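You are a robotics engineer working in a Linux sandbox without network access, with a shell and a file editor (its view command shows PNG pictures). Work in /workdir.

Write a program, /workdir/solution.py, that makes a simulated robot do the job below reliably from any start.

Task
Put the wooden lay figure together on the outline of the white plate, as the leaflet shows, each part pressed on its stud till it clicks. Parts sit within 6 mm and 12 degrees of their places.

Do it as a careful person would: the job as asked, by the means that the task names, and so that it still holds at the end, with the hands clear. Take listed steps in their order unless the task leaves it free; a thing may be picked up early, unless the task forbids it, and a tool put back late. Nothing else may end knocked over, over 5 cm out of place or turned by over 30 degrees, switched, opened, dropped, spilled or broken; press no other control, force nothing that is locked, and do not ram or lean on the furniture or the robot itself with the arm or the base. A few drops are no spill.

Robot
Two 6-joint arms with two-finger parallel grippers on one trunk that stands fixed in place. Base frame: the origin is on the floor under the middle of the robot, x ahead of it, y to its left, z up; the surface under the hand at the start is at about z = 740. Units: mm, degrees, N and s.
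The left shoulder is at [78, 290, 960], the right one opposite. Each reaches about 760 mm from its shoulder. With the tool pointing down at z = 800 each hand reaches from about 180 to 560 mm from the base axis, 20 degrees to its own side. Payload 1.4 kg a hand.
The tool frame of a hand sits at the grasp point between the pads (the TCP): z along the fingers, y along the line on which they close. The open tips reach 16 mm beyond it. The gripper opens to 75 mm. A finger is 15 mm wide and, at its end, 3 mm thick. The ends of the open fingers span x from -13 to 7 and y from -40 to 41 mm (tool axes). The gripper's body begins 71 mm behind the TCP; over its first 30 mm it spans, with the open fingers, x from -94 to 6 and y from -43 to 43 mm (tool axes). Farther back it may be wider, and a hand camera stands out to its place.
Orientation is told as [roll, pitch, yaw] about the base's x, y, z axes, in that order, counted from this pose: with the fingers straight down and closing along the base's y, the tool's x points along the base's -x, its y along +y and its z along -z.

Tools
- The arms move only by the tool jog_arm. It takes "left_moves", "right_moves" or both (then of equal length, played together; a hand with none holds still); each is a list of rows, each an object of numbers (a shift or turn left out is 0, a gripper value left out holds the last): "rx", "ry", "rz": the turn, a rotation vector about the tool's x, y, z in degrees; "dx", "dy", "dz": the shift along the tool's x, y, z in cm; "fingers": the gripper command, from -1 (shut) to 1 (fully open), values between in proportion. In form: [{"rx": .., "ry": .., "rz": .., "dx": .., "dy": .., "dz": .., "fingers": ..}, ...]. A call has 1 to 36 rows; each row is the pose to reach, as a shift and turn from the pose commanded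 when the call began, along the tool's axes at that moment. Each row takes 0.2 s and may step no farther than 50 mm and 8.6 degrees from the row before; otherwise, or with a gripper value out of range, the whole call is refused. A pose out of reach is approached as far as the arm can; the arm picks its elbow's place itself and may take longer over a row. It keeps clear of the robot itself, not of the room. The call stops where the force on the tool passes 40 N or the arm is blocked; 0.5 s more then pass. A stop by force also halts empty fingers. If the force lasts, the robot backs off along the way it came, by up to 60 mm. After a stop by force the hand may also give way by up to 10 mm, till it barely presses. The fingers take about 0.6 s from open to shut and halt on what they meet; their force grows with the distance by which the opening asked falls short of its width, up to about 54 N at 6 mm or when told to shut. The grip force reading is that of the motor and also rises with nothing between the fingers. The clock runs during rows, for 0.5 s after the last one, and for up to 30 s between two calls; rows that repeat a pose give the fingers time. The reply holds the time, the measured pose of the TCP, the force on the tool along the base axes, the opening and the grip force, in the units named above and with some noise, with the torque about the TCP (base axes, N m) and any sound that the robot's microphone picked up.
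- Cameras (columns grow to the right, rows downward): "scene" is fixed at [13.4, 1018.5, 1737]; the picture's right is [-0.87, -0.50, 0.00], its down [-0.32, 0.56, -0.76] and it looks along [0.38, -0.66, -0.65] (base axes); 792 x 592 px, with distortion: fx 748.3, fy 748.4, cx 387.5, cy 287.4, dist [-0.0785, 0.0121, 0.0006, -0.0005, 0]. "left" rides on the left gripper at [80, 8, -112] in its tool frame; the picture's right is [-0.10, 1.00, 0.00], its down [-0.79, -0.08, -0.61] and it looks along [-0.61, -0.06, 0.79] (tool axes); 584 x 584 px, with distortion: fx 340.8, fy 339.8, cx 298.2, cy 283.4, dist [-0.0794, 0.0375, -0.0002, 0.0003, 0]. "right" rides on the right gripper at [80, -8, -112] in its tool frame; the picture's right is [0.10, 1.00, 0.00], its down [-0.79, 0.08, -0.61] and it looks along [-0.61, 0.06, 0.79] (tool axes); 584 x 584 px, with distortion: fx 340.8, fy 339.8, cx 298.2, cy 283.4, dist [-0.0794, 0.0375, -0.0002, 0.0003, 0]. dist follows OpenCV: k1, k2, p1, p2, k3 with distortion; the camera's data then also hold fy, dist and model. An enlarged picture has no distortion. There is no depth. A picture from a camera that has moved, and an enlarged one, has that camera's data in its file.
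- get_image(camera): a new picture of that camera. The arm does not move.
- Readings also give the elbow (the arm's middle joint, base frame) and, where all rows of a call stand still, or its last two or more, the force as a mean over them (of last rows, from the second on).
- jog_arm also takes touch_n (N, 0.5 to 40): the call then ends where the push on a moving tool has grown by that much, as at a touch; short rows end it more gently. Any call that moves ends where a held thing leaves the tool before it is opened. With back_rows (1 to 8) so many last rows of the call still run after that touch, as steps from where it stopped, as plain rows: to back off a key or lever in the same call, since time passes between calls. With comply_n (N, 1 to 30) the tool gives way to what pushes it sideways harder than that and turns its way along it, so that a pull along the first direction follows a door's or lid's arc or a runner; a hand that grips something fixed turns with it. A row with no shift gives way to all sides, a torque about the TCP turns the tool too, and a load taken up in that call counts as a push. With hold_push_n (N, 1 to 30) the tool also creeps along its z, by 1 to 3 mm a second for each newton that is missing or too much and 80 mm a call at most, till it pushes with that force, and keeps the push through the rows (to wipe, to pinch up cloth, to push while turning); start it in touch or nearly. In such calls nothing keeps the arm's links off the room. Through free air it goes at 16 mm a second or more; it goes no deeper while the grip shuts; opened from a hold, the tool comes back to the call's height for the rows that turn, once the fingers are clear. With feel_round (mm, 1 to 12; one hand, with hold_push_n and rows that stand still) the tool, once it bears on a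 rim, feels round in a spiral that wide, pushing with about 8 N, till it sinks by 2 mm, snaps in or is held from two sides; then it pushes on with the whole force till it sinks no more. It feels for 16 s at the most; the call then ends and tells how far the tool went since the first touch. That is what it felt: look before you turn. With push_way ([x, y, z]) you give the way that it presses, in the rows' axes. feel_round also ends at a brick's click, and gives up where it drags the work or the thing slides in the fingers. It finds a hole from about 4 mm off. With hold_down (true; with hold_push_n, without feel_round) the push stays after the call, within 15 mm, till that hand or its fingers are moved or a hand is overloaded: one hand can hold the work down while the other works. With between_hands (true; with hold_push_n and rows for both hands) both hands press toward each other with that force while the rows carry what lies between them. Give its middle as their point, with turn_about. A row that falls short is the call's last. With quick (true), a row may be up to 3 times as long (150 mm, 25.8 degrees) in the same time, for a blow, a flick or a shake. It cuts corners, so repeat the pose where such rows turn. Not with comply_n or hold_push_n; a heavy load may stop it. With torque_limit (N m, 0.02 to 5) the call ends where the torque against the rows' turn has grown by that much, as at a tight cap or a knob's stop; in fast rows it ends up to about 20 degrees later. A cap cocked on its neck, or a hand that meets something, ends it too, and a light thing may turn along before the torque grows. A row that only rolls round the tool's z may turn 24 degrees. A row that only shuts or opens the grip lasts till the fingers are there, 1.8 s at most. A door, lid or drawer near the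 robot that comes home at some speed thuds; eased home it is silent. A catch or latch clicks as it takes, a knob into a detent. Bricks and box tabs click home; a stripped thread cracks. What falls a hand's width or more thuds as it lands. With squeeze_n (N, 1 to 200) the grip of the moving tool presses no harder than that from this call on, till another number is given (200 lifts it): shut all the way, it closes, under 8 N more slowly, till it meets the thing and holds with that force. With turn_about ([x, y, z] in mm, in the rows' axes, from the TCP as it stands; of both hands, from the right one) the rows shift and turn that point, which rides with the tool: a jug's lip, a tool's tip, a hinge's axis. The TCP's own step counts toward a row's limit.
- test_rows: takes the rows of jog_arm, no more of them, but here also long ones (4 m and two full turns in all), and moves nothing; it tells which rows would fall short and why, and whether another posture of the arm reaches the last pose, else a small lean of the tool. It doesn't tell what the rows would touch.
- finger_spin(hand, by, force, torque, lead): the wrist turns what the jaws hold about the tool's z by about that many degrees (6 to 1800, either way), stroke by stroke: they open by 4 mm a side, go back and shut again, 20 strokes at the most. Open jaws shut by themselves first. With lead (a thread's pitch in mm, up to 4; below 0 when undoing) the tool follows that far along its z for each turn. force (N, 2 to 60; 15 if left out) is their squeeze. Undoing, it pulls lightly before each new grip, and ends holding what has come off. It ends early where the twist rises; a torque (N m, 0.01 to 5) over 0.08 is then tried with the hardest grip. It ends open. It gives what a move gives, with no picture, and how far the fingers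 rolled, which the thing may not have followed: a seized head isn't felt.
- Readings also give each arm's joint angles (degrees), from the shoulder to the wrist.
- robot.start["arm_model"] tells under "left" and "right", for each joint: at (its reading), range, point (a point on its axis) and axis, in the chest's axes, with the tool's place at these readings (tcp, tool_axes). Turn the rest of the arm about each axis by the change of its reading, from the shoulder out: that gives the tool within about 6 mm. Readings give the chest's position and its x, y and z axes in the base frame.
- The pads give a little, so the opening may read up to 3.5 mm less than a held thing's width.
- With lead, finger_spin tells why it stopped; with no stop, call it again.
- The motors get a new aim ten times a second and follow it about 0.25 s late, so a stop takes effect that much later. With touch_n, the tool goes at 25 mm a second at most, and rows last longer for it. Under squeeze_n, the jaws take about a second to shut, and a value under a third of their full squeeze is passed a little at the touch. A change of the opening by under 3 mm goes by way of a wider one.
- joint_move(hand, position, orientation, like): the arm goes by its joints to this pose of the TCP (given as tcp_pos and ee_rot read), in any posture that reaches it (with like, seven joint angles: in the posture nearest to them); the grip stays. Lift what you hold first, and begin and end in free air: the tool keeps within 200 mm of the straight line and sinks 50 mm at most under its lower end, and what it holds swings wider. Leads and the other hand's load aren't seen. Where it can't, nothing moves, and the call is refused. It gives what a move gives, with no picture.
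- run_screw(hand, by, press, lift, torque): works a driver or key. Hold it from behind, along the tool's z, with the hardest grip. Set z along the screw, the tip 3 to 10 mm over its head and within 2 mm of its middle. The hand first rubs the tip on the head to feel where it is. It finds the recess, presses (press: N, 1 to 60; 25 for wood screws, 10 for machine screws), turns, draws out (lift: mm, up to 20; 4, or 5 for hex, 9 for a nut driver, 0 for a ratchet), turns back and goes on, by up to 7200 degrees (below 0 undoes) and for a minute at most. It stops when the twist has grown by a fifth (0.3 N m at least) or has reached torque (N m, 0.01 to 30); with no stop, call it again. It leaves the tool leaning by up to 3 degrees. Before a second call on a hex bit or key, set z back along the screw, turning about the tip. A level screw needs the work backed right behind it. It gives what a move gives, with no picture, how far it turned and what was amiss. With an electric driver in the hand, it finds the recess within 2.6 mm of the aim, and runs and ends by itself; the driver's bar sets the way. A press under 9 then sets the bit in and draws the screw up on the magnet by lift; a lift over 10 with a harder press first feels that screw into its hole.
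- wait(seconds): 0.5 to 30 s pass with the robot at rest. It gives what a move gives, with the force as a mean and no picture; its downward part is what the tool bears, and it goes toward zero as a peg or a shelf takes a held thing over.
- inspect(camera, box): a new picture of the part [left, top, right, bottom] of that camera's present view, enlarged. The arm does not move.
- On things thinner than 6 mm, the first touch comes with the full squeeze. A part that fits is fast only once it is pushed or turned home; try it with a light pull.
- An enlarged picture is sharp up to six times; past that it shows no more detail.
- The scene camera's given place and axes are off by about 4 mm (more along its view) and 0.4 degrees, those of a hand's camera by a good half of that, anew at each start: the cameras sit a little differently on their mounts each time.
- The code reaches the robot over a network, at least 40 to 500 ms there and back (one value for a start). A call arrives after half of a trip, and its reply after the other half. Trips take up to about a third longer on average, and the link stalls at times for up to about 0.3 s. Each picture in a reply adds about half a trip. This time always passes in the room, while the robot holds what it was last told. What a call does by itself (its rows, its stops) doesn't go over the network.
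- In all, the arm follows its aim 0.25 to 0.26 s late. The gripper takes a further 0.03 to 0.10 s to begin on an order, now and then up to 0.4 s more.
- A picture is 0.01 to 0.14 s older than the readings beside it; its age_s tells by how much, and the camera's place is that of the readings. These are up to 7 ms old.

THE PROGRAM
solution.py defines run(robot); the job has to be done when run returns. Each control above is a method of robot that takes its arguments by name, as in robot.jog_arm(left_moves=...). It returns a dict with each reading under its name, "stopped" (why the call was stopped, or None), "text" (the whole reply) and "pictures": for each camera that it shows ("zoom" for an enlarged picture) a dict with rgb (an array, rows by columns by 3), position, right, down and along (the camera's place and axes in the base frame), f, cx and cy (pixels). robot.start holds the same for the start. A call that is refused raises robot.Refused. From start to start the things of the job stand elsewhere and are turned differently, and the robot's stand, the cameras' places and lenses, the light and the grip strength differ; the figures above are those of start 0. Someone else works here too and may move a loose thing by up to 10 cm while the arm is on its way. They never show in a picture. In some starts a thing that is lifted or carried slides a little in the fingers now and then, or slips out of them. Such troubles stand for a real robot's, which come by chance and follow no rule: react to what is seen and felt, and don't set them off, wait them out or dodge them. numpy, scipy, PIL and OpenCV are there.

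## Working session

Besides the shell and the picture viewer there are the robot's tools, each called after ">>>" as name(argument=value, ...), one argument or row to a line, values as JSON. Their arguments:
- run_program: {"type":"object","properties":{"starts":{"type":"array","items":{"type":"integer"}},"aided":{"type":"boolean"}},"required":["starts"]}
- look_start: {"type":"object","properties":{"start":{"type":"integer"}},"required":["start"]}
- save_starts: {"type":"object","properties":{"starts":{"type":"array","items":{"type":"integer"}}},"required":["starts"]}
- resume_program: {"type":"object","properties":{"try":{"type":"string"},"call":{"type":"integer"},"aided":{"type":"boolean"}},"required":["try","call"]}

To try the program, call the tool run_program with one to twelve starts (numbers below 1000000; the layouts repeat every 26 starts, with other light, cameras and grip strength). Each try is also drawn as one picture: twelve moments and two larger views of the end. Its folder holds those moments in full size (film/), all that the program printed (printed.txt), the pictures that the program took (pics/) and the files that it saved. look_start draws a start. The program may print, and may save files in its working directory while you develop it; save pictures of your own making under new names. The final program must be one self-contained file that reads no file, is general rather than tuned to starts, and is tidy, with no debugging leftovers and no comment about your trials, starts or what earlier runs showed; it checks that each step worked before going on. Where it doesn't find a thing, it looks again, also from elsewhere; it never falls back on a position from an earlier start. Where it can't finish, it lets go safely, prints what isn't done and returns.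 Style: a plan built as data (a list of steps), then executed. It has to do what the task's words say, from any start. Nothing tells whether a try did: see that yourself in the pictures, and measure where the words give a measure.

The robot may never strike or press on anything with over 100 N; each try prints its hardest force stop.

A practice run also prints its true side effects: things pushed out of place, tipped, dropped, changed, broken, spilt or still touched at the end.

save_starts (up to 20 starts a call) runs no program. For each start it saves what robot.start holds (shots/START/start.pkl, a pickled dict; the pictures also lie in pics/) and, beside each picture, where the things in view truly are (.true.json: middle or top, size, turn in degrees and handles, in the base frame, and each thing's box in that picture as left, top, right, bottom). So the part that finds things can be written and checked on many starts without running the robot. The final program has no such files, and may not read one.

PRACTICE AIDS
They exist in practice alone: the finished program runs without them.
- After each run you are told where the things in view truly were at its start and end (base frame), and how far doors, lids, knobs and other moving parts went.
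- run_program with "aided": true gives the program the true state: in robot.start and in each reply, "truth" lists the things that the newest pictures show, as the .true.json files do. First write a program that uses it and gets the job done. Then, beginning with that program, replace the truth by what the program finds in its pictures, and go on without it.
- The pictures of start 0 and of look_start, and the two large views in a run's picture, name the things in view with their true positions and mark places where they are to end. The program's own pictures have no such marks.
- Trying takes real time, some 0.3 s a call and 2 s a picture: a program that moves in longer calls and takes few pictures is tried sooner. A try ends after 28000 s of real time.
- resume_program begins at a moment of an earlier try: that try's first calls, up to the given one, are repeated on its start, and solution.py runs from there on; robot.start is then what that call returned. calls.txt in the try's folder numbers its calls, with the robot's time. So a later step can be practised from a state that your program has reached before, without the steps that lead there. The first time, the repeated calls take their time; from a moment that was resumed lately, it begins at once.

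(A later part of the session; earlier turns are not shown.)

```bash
            self.load = None
            self.search(part.name, np.array([*arm.tool[:2, 3], BOARD_TOP]))
            raise Setback(f"the {part.name} slipped out of the fingers")

    def let_go(self, arm, opening, T):
        """Opens, backs off and notes that the part lies about at T."""
        self.loose[self.load[0].name], self.load = T, None
        arm.grip(opening)
        arm.line(shifted(arm.tool, 38 * Z), pace=12)

    def carry(self, arm, T, height):
        """Brings the load over the pose T and gives a view from there."""
        part = self.load[0]
        try:
            self.travel(arm, shifted(T @ self.load[1], height * Z))
        finally:
            self.check_load(arm)
        view = arm.look_at(np.vstack([apply(T, part.corners), apply(arm.tool @ inv(self.load[1]), part.corners)]), 50)
        self.refit_load(arm, view)
        return view

    def put_down(self, arm, grasp, later=None):
        part = self.load[0]
        for _ in range(3):
            held = Grasps.held(part, self.load[1], grasp.width, np.inf)
            _, spot, chosen = self.put_down_plan(part.name, [(arm, held, held.cost)], later)
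            if spot is None:
                raise Setback(f"there is nowhere to put the {part.name}")
            view = self.carry(arm, spot, 32)
            outline = apply(spot, part.corners)[:, :2]
            strays = [s for s in self.spots_in(view) if norm(outline - s[:2], axis=1).min() < 20]
            if not strays:
                break
            self.strays += strays
        target = shifted(spot @ self.load[1], held.cost[chosen[1]] * Z)
        arm.line(shifted(target, 10 * Z), shifted(target, -1.5 * Z), pace=8)
        self.check_load(arm)
        T = arm.tool @ inv(self.load[1])
        self.let_go(arm, chosen[2], level_pose(*T[:2, 3], spot[2, 3], heading(T)))
        seen = self.refit(arm.look_at(apply(spot, part.corners), 30), part.name, self.loose[part.name], 8)
        if seen is None:
            self.search(part.name, apply(spot, part.middle))
        else:
            self.loose[part.name] = seen

    def aim(self, arm, name, roll, height, margin=40, doubt=0.):
        """Looks at the held part and the figure; gives the tool's pose with the eye that high over its seat."""
        part = PARTS[name]
        seat = self.plate @ self.seat_of(name)
        view = arm.look_at(np.vstack([apply(seat, ring((0, 0), 30, 8)), apply(arm.tool @ inv(self.load[1]), part.corners)]), margin)
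        sharp = self.refit_load(arm, view)
        sharp &= self.sight_plate(arm, view, 4, doubt)
        return shifted(self.plate @ self.seat_of(name) @ seat_roll(roll) @ self.load[1], height * Z), sharp

    def insert(self, arm, name, roll, short, opening):
        """Presses the held part's eye over its stud and lets go."""
        part = PARTS[name]
        rise = STUD_TOP - EYE_BOTTOM if part.parent else PLATE_STUD_TOP
        mouth = Z * (EYE_BOTTOM if part.parent else 0)
        view = self.carry(arm, self.plate @ self.seat_of(name) @ seat_roll(roll), rise + 24)
        if not self.sight_plate(arm, view, 10, 1.5):
            self.find_plate_again(arm)
            self.carry(arm, self.plate @ self.seat_of(name) @ seat_roll(roll), rise + 24)
        if part.parent:
            self.refit_placed(view, part.parent)
        target = shifted(self.plate @ self.seat_of(name) @ seat_roll(roll) @ self.load[1], (rise + 7) * Z)
        for attempt in range(4):
            arm.line(target, pace=8)
            for _ in range(4):
                self.check_load(arm)
                target, sharp = self.aim(arm, name, roll, rise + 2)
                point = apply(inv(self.load[1]), mouth)
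                miss = apply(target, point) - apply(arm.tool, point)
                if gap(target, arm.tool)[1] > 2.2:
                    arm.line(shifted(target, 3 * Z), pace=6)
                elif sharp and norm(miss[:2]) < .6 and abs(miss[2]) < 2:
                    break
                arm.settle(target, .5, point)
            clicks = self.joints()
            arm.nudge((apply(target, point) - apply(arm.tool, point)) * [.5, .5, 1] - (rise + 2 - short) * Z)
            for _ in range(3):
                if self.joints() != clicks or short:
                    break
                arm.nudge(-1.6 * Z)
            if self.joints() > clicks:
                break
            self.aim(arm, name, roll, 0)
            miss = apply(arm.tool @ inv(self.load[1]), mouth) - apply(self.plate @ self.seat_of(name), mouth)
            if miss[2] < rise - 3.2 and norm(miss[:2]) < 2.5:
                break
            arm.nudge((12 + rise - miss[2]) * Z)
            target = shifted(self.plate @ self.seat_of(name) @ seat_roll(roll) @ self.load[1], (rise + 7) * Z)
        else:
            return False
        T = inv(self.plate) @ arm.tool @ inv(self.load[1])
        self.let_go(arm, opening, None)
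        del self.loose[name]
        self.placed[name] = level_pose(*self.seat_of(name)[:2, 3], 0, heading(T))
        return True

    def refit_placed(self, view, name):
        """Measures where a part of the figure lies, and tells whether it shows there."""
        part, T = PARTS[name], self.plate @ self.placed[name]
        options = dict(pivot=np.zeros(3), others=self.things(name))
        fit = view.fit([(part, HERE)], T, (.3, .3, 4, .5, .5, .1), (12, 8, 6, 4, 3, 2, 2), **options)
        if fit.share < .6:
            fit = max(fit, view.search([(part, HERE)], T, (2, 2, 10, 1, 1, 1), 40, .6, **options), key=lambda f: f.share)
        if fit.share < .5 or fit.seen < 50:
            return False
        T = inv(self.plate) @ fit.T
        self.placed[name] = level_pose(*T[:2, 3], 0, heading(T))
        return True

    def joints(self):
        """How many joints are fast, going by their sounds."""
        return self.sounds.count("snap") - self.sounds.count("pop") + self.unheard

    def press(self, name):
        """Presses a part of the figure down next to its eye with the shut fingertips."""
        part, relief = PARTS[name], self.relief()
        x = BODY_START + 5 if part.parent else -9
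        top = part.skin[norm(part.skin[:, :2] - [x, 0], axis=1) < 3, 2].max()
        T = self.plate @ self.placed[name]
        tips = np.array([T @ pinch((x, 0, top), yaw, lean) for yaw in range(0, 360, 15) for lean in LEANS])
        cost = 3 * (1 - tips[:, 2, 2] ** 2) + ROOM_COST[relief.room(apply(shifted(tips, 3.5 * Z), gripper_points(0.)))] / 2
        costs = [cost + reach_cost(arm.slack(tips)) + 1.5 * (arm is not self.busy) for arm in self.arms]
        a, k = np.unravel_index(np.argmin(costs), np.shape(costs))
        arm, local = self.arms[a], inv(self.plate) @ tips[k]
        self.travel(arm, shifted(tips[k], 22 * Z), 0)
        self.sight_plate(arm, arm.look_at(apply(T, ring((0, 0), 60, 0)), 20), 6, .5)
        target = self.plate @ local
        arm.line(shifted(target, 5 * Z), pace=8)
        arm.settle(shifted(target, 4 * Z), .8, FINGER_TIP * Z)
        clicks = self.joints()
        for step in (target[2, 3] - arm.tool[2, 3], -2, -2, -2, -2):
            if not arm.nudge(step * Z) or self.joints() > clicks:
                break
        arm.nudge(30 * Z)

    def fasten(self, name):
        """Presses joints, from the named part's on towards the plate and then the others, till all have clicked."""
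        chain = [name]
        while PARTS[chain[-1]].parent:
            chain.append(PARTS[chain[-1]].parent)
        for joint in chain + [n for n in reversed(self.placed) if n not in chain] + chain:
            if self.joints() >= len(self.placed):
                return
            self.press(joint)
        self.unheard += len(self.placed) - self.joints()

    def off_outline(self, name):
        part, T = PARTS[name], self.placed[name]
        return norm(apply(T, part.middle) - apply(part.seat, part.middle)), gap(T, part.seat)[1]

    # --------------------------------------------------------------------------------------------------- steps

    def look_round(self):
        self.find_plate()
        for arm in self.arms:
            self.calibrate(arm)
        self.survey()
        for name in PARTS:
            if name not in self.loose:
                self.search(name, self.plate[:3, 3])

    def work_place(self):
        frame = self.bench.frame
        return shifted(frame, -X * np.clip(frame[0, 3] - WORK_DISTANCE, 0, LONGEST_PULL))

    def in_the_way(self):
        later = self.work_place()
        return [name for name, T in self.loose.items() if min(
            self.bench.outside(apply(T, PARTS[name].corners), plate)[1].min() for plate in (blend(self.plate, later, .5), later)) < 10]

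    def clear_the_way(self):
        later = self.work_place()
        for _ in range(2 * len(PARTS)):
            if gap(later, self.plate)[0] < 15 or not self.in_the_way():
                return
            name = self.in_the_way()[0]
            arm, grasp, _ = self.pick(name, later)
            self.put_down(arm, grasp, later)

    def pull_plate(self):
        """Draws the plate towards the robot by its stud."""
        later = self.work_place()
        grasps = Grasps.at(PLATE, [((0, 0, 5), yaw, 2 * STUD_RADIUS, 0, 0) for yaw in range(0, 180, 15)])
        for _ in range(3):
            if gap(later, self.plate)[0] < 15:
                return
            relief = relief_of(self.bench, self.plate, self.things())
            costs = [grasps.cost + grasps.rate(arm, self.plate, relief)[0] + reach_cost(arm.slack(later @ grasps.T)) for arm in self.arms]
            a, k = np.unravel_index(np.argmin(costs), np.shape(costs))
            arm, grasp = self.arms[a], grasps.T[k]
            self.travel(arm, shifted(self.plate @ grasp, 35 * Z), 25)
            if not self.sight_plate(arm, arm.look_at(apply(self.plate, ring((0, 0), 70, 0)), 20), 10, 1):
                self.find_plate_again(arm)
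                continue
            arm.line(self.plate @ grasp, pace=8)
            arm.settle(self.plate @ grasp, 1, FINGER_TIP * Z)
            arm.grip(0)
            start = arm.tool
            if arm.width > 1.5:
                way = later[:3, 3] - self.plate[:3, 3]
                for share in np.linspace(0, 1, int(norm(way) / 50) + 2)[1:]:
                    if not arm.line(shifted(start, share * way), pace=10):
                        break
            self.belief.place_plate(shifted(self.plate, arm.tool[:3, 3] - start[:3, 3]), 5)
            arm.grip(25)
            arm.line(shifted(arm.tool, 45 * Z))
            self.find_plate_again(arm)
        raise Setback("the plate doesn't come closer")

    def find_plate_again(self, arm):
        for distance, reach in ((230, 20), (400, 110)):
            self.view_from_above(self.plate[:3, 3], distance, arm, 170)
            view = arm.look(np.array([.1, 0, .9, .8]) * arm.lens[2])
            if self.load:
                self.refit_load(arm, view)
            if self.sight_plate(arm, view, reach, reach / 3):
                return
        raise Setback("the plate is not where it was")

    def assemble(self, name):
        part = PARTS[name]
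        for _ in range(5):
            if name in self.placed:
                break
            arm, grasp, limit = self.pick(name)
            held = Grasps.held(part, self.load[1], grasp.width, grasp.seat_cost)
            costs, rolls, openings = held.rate_seat(arm, self.plate @ self.seat_of(name), self.relief())
            k = (costs + 2 * held.cost).argmin()
            if not (costs[k] < limit and self.insert(arm, name, rolls[k], held.cost[k], openings[k])):
                self.put_down(arm, grasp)
        if name not in self.placed:
            raise Setback(f"the {name} doesn't go on its stud")
        arm = self.busy
        view = arm.look_at(apply(self.plate @ self.placed[name], part.corners), 70)
        self.sight_plate(arm, view, 4, .5)
        self.refit_placed(view, name)
        self.fasten(name)

    def push_plate_back(self):
        """Pushes the plate's near edge with the open fingers till it lies where it did."""
        home = self.bench.frame
        near = -np.sign(home[0, 1])
        edge = [PLATE_CORNERS[:, 0].mean(), PLATE_CORNERS[1 + (near > 0), 1] + 3 * near, -5.5]
        pushes = np.array([pinch(edge, -90 * near, lean) for lean in (30, 35, 40, 45)])
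        costs = [reach_cost(arm.slack(self.plate @ pushes)) + reach_cost(arm.slack(home @ pushes)) + [3, 2, 1, 0] for arm in self.arms]
        a, k = np.unravel_index(np.argmin(costs), np.shape(costs))
        arm, push = self.arms[a], pushes[k]
        for _ in range(3):
            if gap(home, self.plate)[0] < 15:
                return
            before = shifted(push, 14 * near * Y)
            self.travel(arm, shifted(self.plate @ before, 40 * Z), FULL_OPENING)
            self.sight_plate(arm, arm.look(), 8, 1)
            arm.line(self.plate @ before, pace=10)
            arm.settle(self.plate @ before, 1)
            start = self.plate
            for share in np.linspace(0, 1, int(gap(start, home)[0] / 35) + 2):
                if not arm.line(blend(start, home, share) @ push, pace=6):
                    break
            self.belief.place_plate(arm.tool @ inv(push), 5)
            arm.line(arm.tool @ inv(push) @ before, shifted(arm.tool @ inv(push) @ before, 50 * Z))
            self.find_plate_again(arm)
        raise Setback("the plate doesn't go back")

    def withdraw(self):
        if self.busy:
            self.park(self.busy)


OVERTURNED = 42.

PLAN = ([("look_round",), ("clear_the_way",), ("pull_plate",)] + [("assemble", row[0]) for row in LEAFLET]
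        + [("push_plate_back",), ("withdraw",)])
E
cat > dev/drive.py <<'E'
from aid import *
import aid, traceback, functools
CLOCK=[time.time()]; JOB=[None]; PIC=[0]
def log(*a): print('[%d %4.0f]'%(JOB[0].robot.n if JOB[0] else 0,time.time()-CLOCK[0]),*a,flush=True)
def wrap(cls,name,after=None,before=None):
    f=getattr(cls,name)
    @functools.wraps(f)
    def g(s,*a,**k):
        if before: before(s,*a,**k)
        r=f(s,*a,**k)
        if after: after(s,r,*a,**k)
        return r
    setattr(cls,name,g)
def keep(view,items,name):
    PIC[0]+=1; os.makedirs('dbg',exist_ok=True); cv2.imwrite('dbg/%04d_%s.jpg'%(JOB[0].robot.n,name.replace(' ','_')),overlay(view,items),[1,88])
LAST={}
wrap(View,'fit',lambda s,r,*a,**k:LAST.setdefault('fits',[]).append(r))
def best():
    f=max(LAST.pop('fits',[Fit(I4,0,0,0)]),key=lambda f:f.share); return '%.2f/%.0f'%(f.share,f.seen)
def clear(*a,**k): LAST.pop('fits',None)
def b_sight(s,arm,view,*a,**k): clear(); LAST['rel']=inv(s.plate)@arm.tool
def a_sight(s,r,arm,view,*a,**k):
    log('   sight',arm.hand[0],r,best(),twist_between(LAST['rel'],inv(s.plate)@arm.tool))
    if s.load or not r: keep(view,[([(PLATE,I4)]+[(PARTS[n],T) for n,T in s.placed.items()],s.plate)],'sight')
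wrap(World,'sight_plate',a_sight,b_sight)
def a_refit(s,r,view,name,T,*a):
    log('   refit',name,best(),None if r is None else twist_between(T,r)); keep(view,[([(PARTS[name],I4)],T if r is None else r)],'refit_'+name)
wrap(World,'refit',a_refit,clear)
def b_load(s,*a,**k): clear(); LAST['G']=s.load[1]
def a_load(s,r,arm,view,*a):
    log('   load',r,best(),twist_between(I4,LAST['G']@inv(s.load[1]))); b=view.blind.pop(); keep(view,[([(s.load[0],I4)],view.T@b[1])],'load_'+s.load[0].name); view.blind.append(b)
wrap(World,'refit_load',a_load,b_load)
def b_pl(s,view,name): clear(); LAST['P']=s.placed[name]
wrap(Job,'refit_placed',lambda s,r,view,name:(log('   placed',name,r,best(),twist_between(LAST['P'],s.placed[name])[2:5],'off',np.array(s.off_outline(name))),keep(view,[([(PARTS[name],I4)],s.plate@s.placed[name],s.things(name))],'placed_'+name)),b_pl)
def a_study(s,r,spot,names):
    o=sorted(r,key=lambda k:-r[k].score); log('   study',spot.round(),[(k,round(float(r[k].share),2),round(float(r[k].score),2),int(tilt(r[k].T))) for k in o[:2]])
wrap(World,'study',a_study)
def a_plan(s,r,name,later=None):
    arm,g,o,lim=r; T=s.loose[name]; tip=apply(g.T,[1.2,0,16])
    log(' plan',name,arm.hand,'at',T[:3,3].round(),'tilt %.0f'%tilt(T),'tip',tip,'lean %.0f'%np.degrees(np.arcsin(-g.T[2,0])),'w %.1f open %.1f cost %.1f'%(g.width,o,g.cost),'slack %.0f'%arm.slack(T@g.T),'direct' if lim>99 else 'staged')
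wrap(Job,'pick_plan',a_plan)
wrap(Job,'put_down_plan',lambda s,r,*a,**k:log('   spot cost %.1f'%r[0],None if r[1] is None else r[1][:3,3].round()))
wrap(Job,'insert',lambda s,r,arm,name,*a:log(' inserted',r,'joints',s.joints(),'of',len(s.placed)),lambda s,arm,name,*a:log(' insert',name,arm.hand,a,'slack %.0f'%arm.slack(s.plate@s.seat_of(name)@seat_roll(a[0])@s.load[1])))
wrap(Job,'press',lambda s,r,name:log(' pressed',name,s.busy.hand,'joints',s.joints(),'of',len(s.placed)))
wrap(World,'search',None,lambda s,name,near:log(' SEARCH',name,near.round()))
wrap(Arm,'grip',lambda s,r,o,**k:log('   grip %.1f -> %.1f'%(o,s.width),s.force))
def a_nudge(s,r,by,**k):
    j=JOB[0]
    if j.load and j.load[0].name not in j.loose:
        n=j.load[0].name; e=twist_between(j.plate@j.seat_of(n),s.tool@inv(j.load[1]))
        if norm(e[3:])<30: log('     nudge',np.array(by),'eye',e,'F',s.force)
wrap(Arm,'nudge',a_nudge)
wrap(Arm,'find_fingers',lambda s,r:log('   fingers',r,best(),(s.mount@inv(s.camera))[:3,3]),clear)
def checkpoint(job,i):
    robot=job.robot; job.robot=None
    for a in job.arms: a.robot=None; a.reply=None
    os.makedirs('ck',exist_ok=True)
    st=dict(vars(job)); st['belief']=vars(job.belief); st['bench']=job.bench and vars(job.bench); st['busy']=job.busy and job.arms.index(job.busy)
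    st['arms']=[{k:v for k,v in vars(a).items() if k not in('belief','sounds')} for a in job.arms]; st['load']=job.load and (job.load[0].name,job.load[1])
    pickle.dump((st,i,robot.n),open('ck/%02d_%04d.pkl'%(i,robot.n),'wb'))
    job.robot=robot
    for a in job.arms: a.robot=robot
def restore(robot,path):
    st,i,n=pickle.load(open(path,'rb')); job=Job.__new__(Job); vars(job).update(st); job.robot=robot; robot.n=n
    job.belief=Belief(); vars(job.belief).update(st['belief'])
    job.bench=Bench.__new__(Bench); vars(job.bench).update(st['bench']); job.arms=[]
    r=robot.wait(seconds=.5)
    for d in st['arms']:
        a=Arm.__new__(Arm); vars(a).update(d); a.robot,a.belief,a.sounds=robot,job.belief,job.sounds; a.take(r); job.arms.append(a)
    job.busy=None if st['busy'] is None else job.arms[st['busy']]; job.load=st['load'] and (PARTS[st['load'][0]],st['load'][1])
    return job,i
def drive(robot,resume=None,stop=None,plan=None):
    robot=Spy(robot); CLOCK[0]=time.time(); out=open('log.txt','w'); real=sys.stdout; sys.stdout=out; notes=[]
    job,first=restore(robot,resume) if resume else (Job(robot),0); JOB[0]=job; job.strays=[]
    try:
        for i,(step,*args) in list(enumerate(plan or PLAN))[first:stop]:
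            if i: checkpoint(job,i)
            log('STEP',i,step,args)
            for attempt in range(4):
                try: getattr(job,step)(*args); break
                except Setback as e:
                    log('SETBACK',e); notes.append('%d %s'%(robot.n,e))
                    if job.load: raise
            else: break
    except Exception: traceback.print_exc(file=out); notes.append(traceback.format_exc()[-400:])
    out.flush(); sys.stdout=real
    print('step',i,'placed',len(job.placed),'joints',job.joints(),'snaps',job.sounds.count('snap'),'pops',job.sounds.count('pop'),'real %.0f'%(time.time()-CLOCK[0]),*notes,sep=' | ')
    return job
E
cat > solution.py <<'E'
import sys; sys.path.insert(0,'/workdir/dev')
from drive import *
def run(robot): drive(robot,stop=6)
E
python -c "import solution" && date
```

```text
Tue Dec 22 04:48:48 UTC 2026
```

>>> run_program(
  starts=[8,11],
  aided=true,
)

```text
start 8: the program crashed; ended at 0 s after 0 calls; force stops 0; side effects: none; picture: runs/017_start8/film.png
truly, at the start (base frame, mm): wooden pelvis middle [517.0, -426.0, 759.0], turned 16.0 degrees; wooden waist middle [433.0, -337.0, 758.0], turned -16.0 degrees; wooden chest middle [562.0, 310.0, 760.0], turned -179.0 degrees; wooden neck middle [496.0, 441.0, 757.0], turned 67.0 degrees; wooden head middle [345.0, 313.0, 760.0], turned 34.0 degrees; pale thigh middle [419.0, 421.0, 759.0], turned 141.0 degrees; pale shin middle [352.0, 86.0, 758.0], turned -177.0 degrees; pale foot middle [297.0, 398.0, 757.0], turned -169.0 degrees; pale upper arm middle [577.0, 412.0, 758.0], turned -159.0 degrees; pale forearm middle [345.0, 25.0, 757.0], turned 38.0 degrees; pale hand middle [352.0, 145.0, 757.0], turned -180.0 degrees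; dark thigh middle [365.0, -220.0, 759.0], turned 74.0 degrees; dark shin middle [263.0, -341.0, 749.0], turned -87.0 degrees; dark foot middle [360.0, -45.0, 757.0], turned 164.0 degrees; dark upper arm middle [352.0, -105.0, 758.0], turned 141.0 degrees; dark forearm middle [628.0, -323.0, 757.0], turned 82.0 degrees
truly, at the end (base frame, mm): wooden pelvis middle [517.0, -426.0, 759.0], turned 16.0 degrees; wooden waist middle [433.0, -337.0, 758.0], turned -16.0 degrees; wooden chest middle [562.0, 310.0, 760.0], turned -179.0 degrees; wooden neck middle [496.0, 441.0, 757.0], turned 67.0 degrees; wooden head middle [345.0, 313.0, 760.0], turned 34.0 degrees; pale thigh middle [419.0, 421.0, 759.0], turned 141.0 degrees; pale shin middle [352.0, 86.0, 758.0], turned -177.0 degrees; pale foot middle [297.0, 398.0, 757.0], turned -169.0 degrees; pale upper arm middle [577.0, 412.0, 758.0], turned -159.0 degrees; pale forearm middle [345.0, 25.0, 757.0], turned 38.0 degrees; pale hand middle [352.0, 145.0, 757.0], turned -180.0 degrees; dark thigh middle [365.0, -220.0, 759.0], turned 74.0 degrees; dark shin middle [263.0, -341.0, 749.0], turned -87.0 degrees; dark foot middle [360.0, -45.0, 757.0], turned 164.0 degrees; dark upper arm middle [352.0, -105.0, 758.0], turned 141.0 degrees; dark forearm middle [628.0, -323.0, 757.0], turned 82.0 degrees
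Traceback (most recent call last):
  File "solution.py", line 3, in run
    def run(robot): drive(robot,stop=6)
                    ~~~~~^^^^^^^^^^^^^^
  File "/workdir/dev/drive.py", line 73, in drive
    robot=Spy(robot); CLOCK[0]=time.time(); out=open('log.txt','w'); real=sys.stdout; sys.stdout=out; notes=[]
                                                                          ^^^
NameError: name 'sys' is not defined. Did you forget to import 'sys'?

start 11: the program crashed; ended at 0 s after 0 calls; force stops 0; side effects: none; picture: runs/017_start11/film.png
truly, at the start (base frame, mm): wooden pelvis middle [532.0, -395.0, 759.0], turned -107.0 degrees; wooden waist middle [525.0, -292.0, 758.0], turned -25.0 degrees; wooden chest middle [657.0, 375.0, 760.0], turned 85.0 degrees; wooden neck middle [494.0, 262.0, 757.0], turned -79.0 degrees; wooden head middle [406.0, 426.0, 760.0], turned -83.0 degrees; pale thigh middle [366.0, 298.0, 759.0], turned -35.0 degrees; pale shin middle [406.0, 201.0, 758.0], turned 28.0 degrees; pale foot middle [540.0, 285.0, 757.0], turned -98.0 degrees; pale upper arm middle [568.0, 526.0, 749.0], turned -12.0 degrees; pale forearm middle [362.0, 24.0, 757.0], turned 140.0 degrees; pale hand middle [402.0, 145.0, 757.0], turned -180.0 degrees; dark thigh middle [402.0, -166.0, 759.0], turned 162.0 degrees; dark shin middle [441.0, -450.0, 758.0], turned 79.0 degrees; dark foot middle [410.0, -45.0, 757.0], turned 164.0 degrees; dark upper arm middle [402.0, -105.0, 758.0], turned 141.0 degrees; dark forearm middle [358.0, -309.0, 757.0], turned -175.0 degrees
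truly, at the end (base frame, mm): wooden pelvis middle [532.0, -395.0, 759.0], turned -107.0 degrees; wooden waist middle [525.0, -292.0, 758.0], turned -25.0 degrees; wooden chest middle [657.0, 375.0, 760.0], turned 85.0 degrees; wooden neck middle [494.0, 262.0, 757.0], turned -79.0 degrees; wooden head middle [406.0, 426.0, 760.0], turned -83.0 degrees; pale thigh middle [366.0, 298.0, 759.0], turned -35.0 degrees; pale shin middle [406.0, 201.0, 758.0], turned 28.0 degrees; pale foot middle [540.0, 285.0, 757.0], turned -98.0 degrees; pale upper arm middle [568.0, 526.0, 749.0], turned -12.0 degrees; pale forearm middle [362.0, 24.0, 757.0], turned 140.0 degrees; pale hand middle [402.0, 145.0, 757.0], turned -180.0 degrees; dark thigh middle [402.0, -166.0, 759.0], turned 162.0 degrees; dark shin middle [441.0, -450.0, 758.0], turned 79.0 degrees; dark foot middle [410.0, -45.0, 757.0], turned 164.0 degrees; dark upper arm middle [402.0, -105.0, 758.0], turned 141.0 degrees; dark forearm middle [358.0, -309.0, 757.0], turned -175.0 degrees
Traceback (most recent call last):
  File "solution.py", line 3, in run
    def run(robot): drive(robot,stop=6)
                    ~~~~~^^^^^^^^^^^^^^
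  File "/workdir/dev/drive.py", line 73, in drive
    robot=Spy(robot); CLOCK[0]=time.time(); out=open('log.txt','w'); real=sys.stdout; sys.stdout=out; notes=[]
                                                                          ^^^
NameError: name 'sys' is not defined. Did you forget to import 'sys'?
```

```bash
cd /workdir; ls; wc -l src/*.py dev/*.py; cat solution.py; cat dev/drive.py dev/load.py dev/aid.py
```

```text
dev
old
pics
runs
shots
solution.py
src
start0
tmp
    87 src/a_geometry.py
   263 src/b_kit.py
    79 src/c_arm.py
   201 src/d_vision.py
   225 src/e_motion.py
   109 src/f_plate.py
   127 src/g_sight.py
   225 src/h_grasp.py
   229 src/i_world.py
   396 src/j_job.py
    19 dev/aid.py
    88 dev/drive.py
    31 dev/ex.py
    42 dev/kin.py
    17 dev/load.py
   103 dev/shape0.py
  2241 total
import sys; sys.path.insert(0,'/workdir/dev')
from drive import *
def run(robot): drive(robot,stop=6)
from aid import *
import aid, traceback, functools
CLOCK=[time.time()]; JOB=[None]; PIC=[0]
def log(*a): print('[%d %4.0f]'%(JOB[0].robot.n if JOB[0] else 0,time.time()-CLOCK[0]),*a,flush=True)
def wrap(cls,name,after=None,before=None):
    f=getattr(cls,name)
    @functools.wraps(f)
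    def g(s,*a,**k):
        if before: before(s,*a,**k)
        r=f(s,*a,**k)
        if after: after(s,r,*a,**k)
        return r
    setattr(cls,name,g)
def keep(view,items,name):
    PIC[0]+=1; os.makedirs('dbg',exist_ok=True); cv2.imwrite('dbg/%04d_%s.jpg'%(JOB[0].robot.n,name.replace(' ','_')),overlay(view,items),[1,88])
LAST={}
wrap(View,'fit',lambda s,r,*a,**k:LAST.setdefault('fits',[]).append(r))
def best():
    f=max(LAST.pop('fits',[Fit(I4,0,0,0)]),key=lambda f:f.share); return '%.2f/%.0f'%(f.share,f.seen)
def clear(*a,**k): LAST.pop('fits',None)
def b_sight(s,arm,view,*a,**k): clear(); LAST['rel']=inv(s.plate)@arm.tool
def a_sight(s,r,arm,view,*a,**k):
    log('   sight',arm.hand[0],r,best(),twist_between(LAST['rel'],inv(s.plate)@arm.tool))
    if s.load or not r: keep(view,[([(PLATE,I4)]+[(PARTS[n],T) for n,T in s.placed.items()],s.plate)],'sight')
wrap(World,'sight_plate',a_sight,b_sight)
def a_refit(s,r,view,name,T,*a):
    log('   refit',name,best(),None if r is None else twist_between(T,r)); keep(view,[([(PARTS[name],I4)],T if r is None else r)],'refit_'+name)
wrap(World,'refit',a_refit,clear)
def b_load(s,*a,**k): clear(); LAST['G']=s.load[1]
def a_load(s,r,arm,view,*a):
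    log('   load',r,best(),twist_between(I4,LAST['G']@inv(s.load[1]))); b=view.blind.pop(); keep(view,[([(s.load[0],I4)],view.T@b[1])],'load_'+s.load[0].name); view.blind.append(b)
wrap(World,'refit_load',a_load,b_load)
def b_pl(s,view,name): clear(); LAST['P']=s.placed[name]
wrap(Job,'refit_placed',lambda s,r,view,name:(log('   placed',name,r,best(),twist_between(LAST['P'],s.placed[name])[2:5],'off',np.array(s.off_outline(name))),keep(view,[([(PARTS[name],I4)],s.plate@s.placed[name],s.things(name))],'placed_'+name)),b_pl)
def a_study(s,r,spot,names):
    o=sorted(r,key=lambda k:-r[k].score); log('   study',spot.round(),[(k,round(float(r[k].share),2),round(float(r[k].score),2),int(tilt(r[k].T))) for k in o[:2]])
wrap(World,'study',a_study)
def a_plan(s,r,name,later=None):
    arm,g,o,lim=r; T=s.loose[name]; tip=apply(g.T,[1.2,0,16])
    log(' plan',name,arm.hand,'at',T[:3,3].round(),'tilt %.0f'%tilt(T),'tip',tip,'lean %.0f'%np.degrees(np.arcsin(-g.T[2,0])),'w %.1f open %.1f cost %.1f'%(g.width,o,g.cost),'slack %.0f'%arm.slack(T@g.T),'direct' if lim>99 else 'staged')
wrap(Job,'pick_plan',a_plan)
wrap(Job,'put_down_plan',lambda s,r,*a,**k:log('   spot cost %.1f'%r[0],None if r[1] is None else r[1][:3,3].round()))
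wrap(Job,'insert',lambda s,r,arm,name,*a:log(' inserted',r,'joints',s.joints(),'of',len(s.placed)),lambda s,arm,name,*a:log(' insert',name,arm.hand,a,'slack %.0f'%arm.slack(s.plate@s.seat_of(name)@seat_roll(a[0])@s.load[1])))
wrap(Job,'press',lambda s,r,name:log(' pressed',name,s.busy.hand,'joints',s.joints(),'of',len(s.placed)))
wrap(World,'search',None,lambda s,name,near:log(' SEARCH',name,near.round()))
wrap(Arm,'grip',lambda s,r,o,**k:log('   grip %.1f -> %.1f'%(o,s.width),s.force))
def a_nudge(s,r,by,**k):
    j=JOB[0]
    if j.load and j.load[0].name not in j.loose:
        n=j.load[0].name; e=twist_between(j.plate@j.seat_of(n),s.tool@inv(j.load[1]))
        if norm(e[3:])<30: log('     nudge',np.array(by),'eye',e,'F',s.force)
wrap(Arm,'nudge',a_nudge)
wrap(Arm,'find_fingers',lambda s,r:log('   fingers',r,best(),(s.mount@inv(s.camera))[:3,3]),clear)
def checkpoint(job,i):
    robot=job.robot; job.robot=None
    for a in job.arms: a.robot=None; a.reply=None
    os.makedirs('ck',exist_ok=True)
    st=dict(vars(job)); st['belief']=vars(job.belief); st['bench']=job.bench and vars(job.bench); st['busy']=job.busy and job.arms.index(job.busy)
    st['arms']=[{k:v for k,v in vars(a).items() if k not in('belief','sounds')} for a in job.arms]; st['load']=job.load and (job.load[0].name,job.load[1])
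    pickle.dump((st,i,robot.n),open('ck/%02d_%04d.pkl'%(i,robot.n),'wb'))
    job.robot=robot
    for a in job.arms: a.robot=robot
def restore(robot,path):
    st,i,n=pickle.load(open(path,'rb')); job=Job.__new__(Job); vars(job).update(st); job.robot=robot; robot.n=n
    job.belief=Belief(); vars(job.belief).update(st['belief'])
    job.bench=Bench.__new__(Bench); vars(job.bench).update(st['bench']); job.arms=[]
    r=robot.wait(seconds=.5)
    for d in st['arms']:
        a=Arm.__new__(Arm); vars(a).update(d); a.robot,a.belief,a.sounds=robot,job.belief,job.sounds; a.take(r); job.arms.append(a)
    job.busy=None if st['busy'] is None else job.arms[st['busy']]; job.load=st['load'] and (PARTS[st['load'][0]],st['load'][1])
    return job,i
def drive(robot,resume=None,stop=None,plan=None):
    robot=Spy(robot); CLOCK[0]=time.time(); out=open('log.txt','w'); real=sys.stdout; sys.stdout=out; notes=[]
    job,first=restore(robot,resume) if resume else (Job(robot),0); JOB[0]=job; job.strays=[]
    try:
        for i,(step,*args) in list(enumerate(plan or PLAN))[first:stop]:
            if i: checkpoint(job,i)
            log('STEP',i,step,args)
            for attempt in range(4):
                try: getattr(job,step)(*args); break
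                except Setback as e:
                    log('SETBACK',e); notes.append('%d %s'%(robot.n,e))
                    if job.load: raise
            else: break
    except Exception: traceback.print_exc(file=out); notes.append(traceback.format_exc()[-400:])
    out.flush(); sys.stdout=real
    print('step',i,'placed',len(job.placed),'joints',job.joints(),'snaps',job.sounds.count('snap'),'pops',job.sounds.count('pop'),'real %.0f'%(time.time()-CLOCK[0]),*notes,sep=' | ')
    return job
import glob,os
os.environ.setdefault('OMP_NUM_THREADS','1'); os.environ.setdefault('OPENBLAS_NUM_THREADS','1')
for _f in sorted(glob.glob('/workdir/src/*.py')): exec(compile(open(_f).read(),_f,'exec'))
import pickle,time
def overlay(view,items,scale=1.0,crop=None):
    im=cv2.resize(view.rgb[:,:,::-1],None,fx=scale,fy=scale,interpolation=cv2.INTER_CUBIC if scale>1 else cv2.INTER_AREA)
    for group,T,*o in items:
        c=view.outline(group,T,o[0] if o else ())
        for u,k in zip((view.project(apply(T,c.points))+.5)*scale-.5,c.kinds):
            cv2.circle(im,(int(u[0]*16),int(u[1]*16)),10,[(0,255,0),(255,0,0),(0,0,255),(255,0,255)][int(k)],-1,cv2.LINE_AA,4)
    return im
def montage(ims,cols,path,size=None):
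    size=size or ims[0].shape[1::-1]
    ims=[cv2.resize(i,size,interpolation=cv2.INTER_AREA) for i in ims]
    while len(ims)%cols: ims.append(np.zeros_like(ims[0]))
    cv2.imwrite(path,np.vstack([np.hstack(ims[i:i+cols]) for i in range(0,len(ims),cols)]))
I4=np.eye(4)
from load import *
np.set_printoptions(linewidth=200,suppress=True,precision=1)
def truth_pose(t):
    name={'red handbag':'red bag'}.get(t['name'],t['name']); p=PARTS[name]
    c=p.corners@p.seat[:3,:3].T; mid=(c.min(0)+c.max(0))/2
    R=turn(Z*t['yaw']); return name,pose(R@p.seat[:3,:3],np.array(t['centre'])-R@mid)
def truths(r): return {{'red handbag':'red bag'}.get(t['name'],t['name']):t for t in r.get('truth',[])}
class Spy:
    "wraps the robot: logs stops and sounds, keeps the truth and the last picture"
    def __init__(s,robot): s.r=robot; s.start=robot.start; s.Refused=robot.Refused; s.truth=truths(robot.start); s.n=0; s.t=robot.start.get('t',0)
    def __getattr__(s,k):
        f=getattr(s.r,k)
        def call(**a):
            r=f(**a); s.n+=1; s.last=r; s.t=r.get('t',s.t)
            s.fresh=truths(r); s.truth.update(s.fresh)
            odd=[l for l in r['text'].split('\n') if l.startswith(('heard','stopped')) or 'reach' in l]
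            if odd: print('   !! call',s.n,'t',s.t,[o[:110] for o in odd])
            return r
        return call
```

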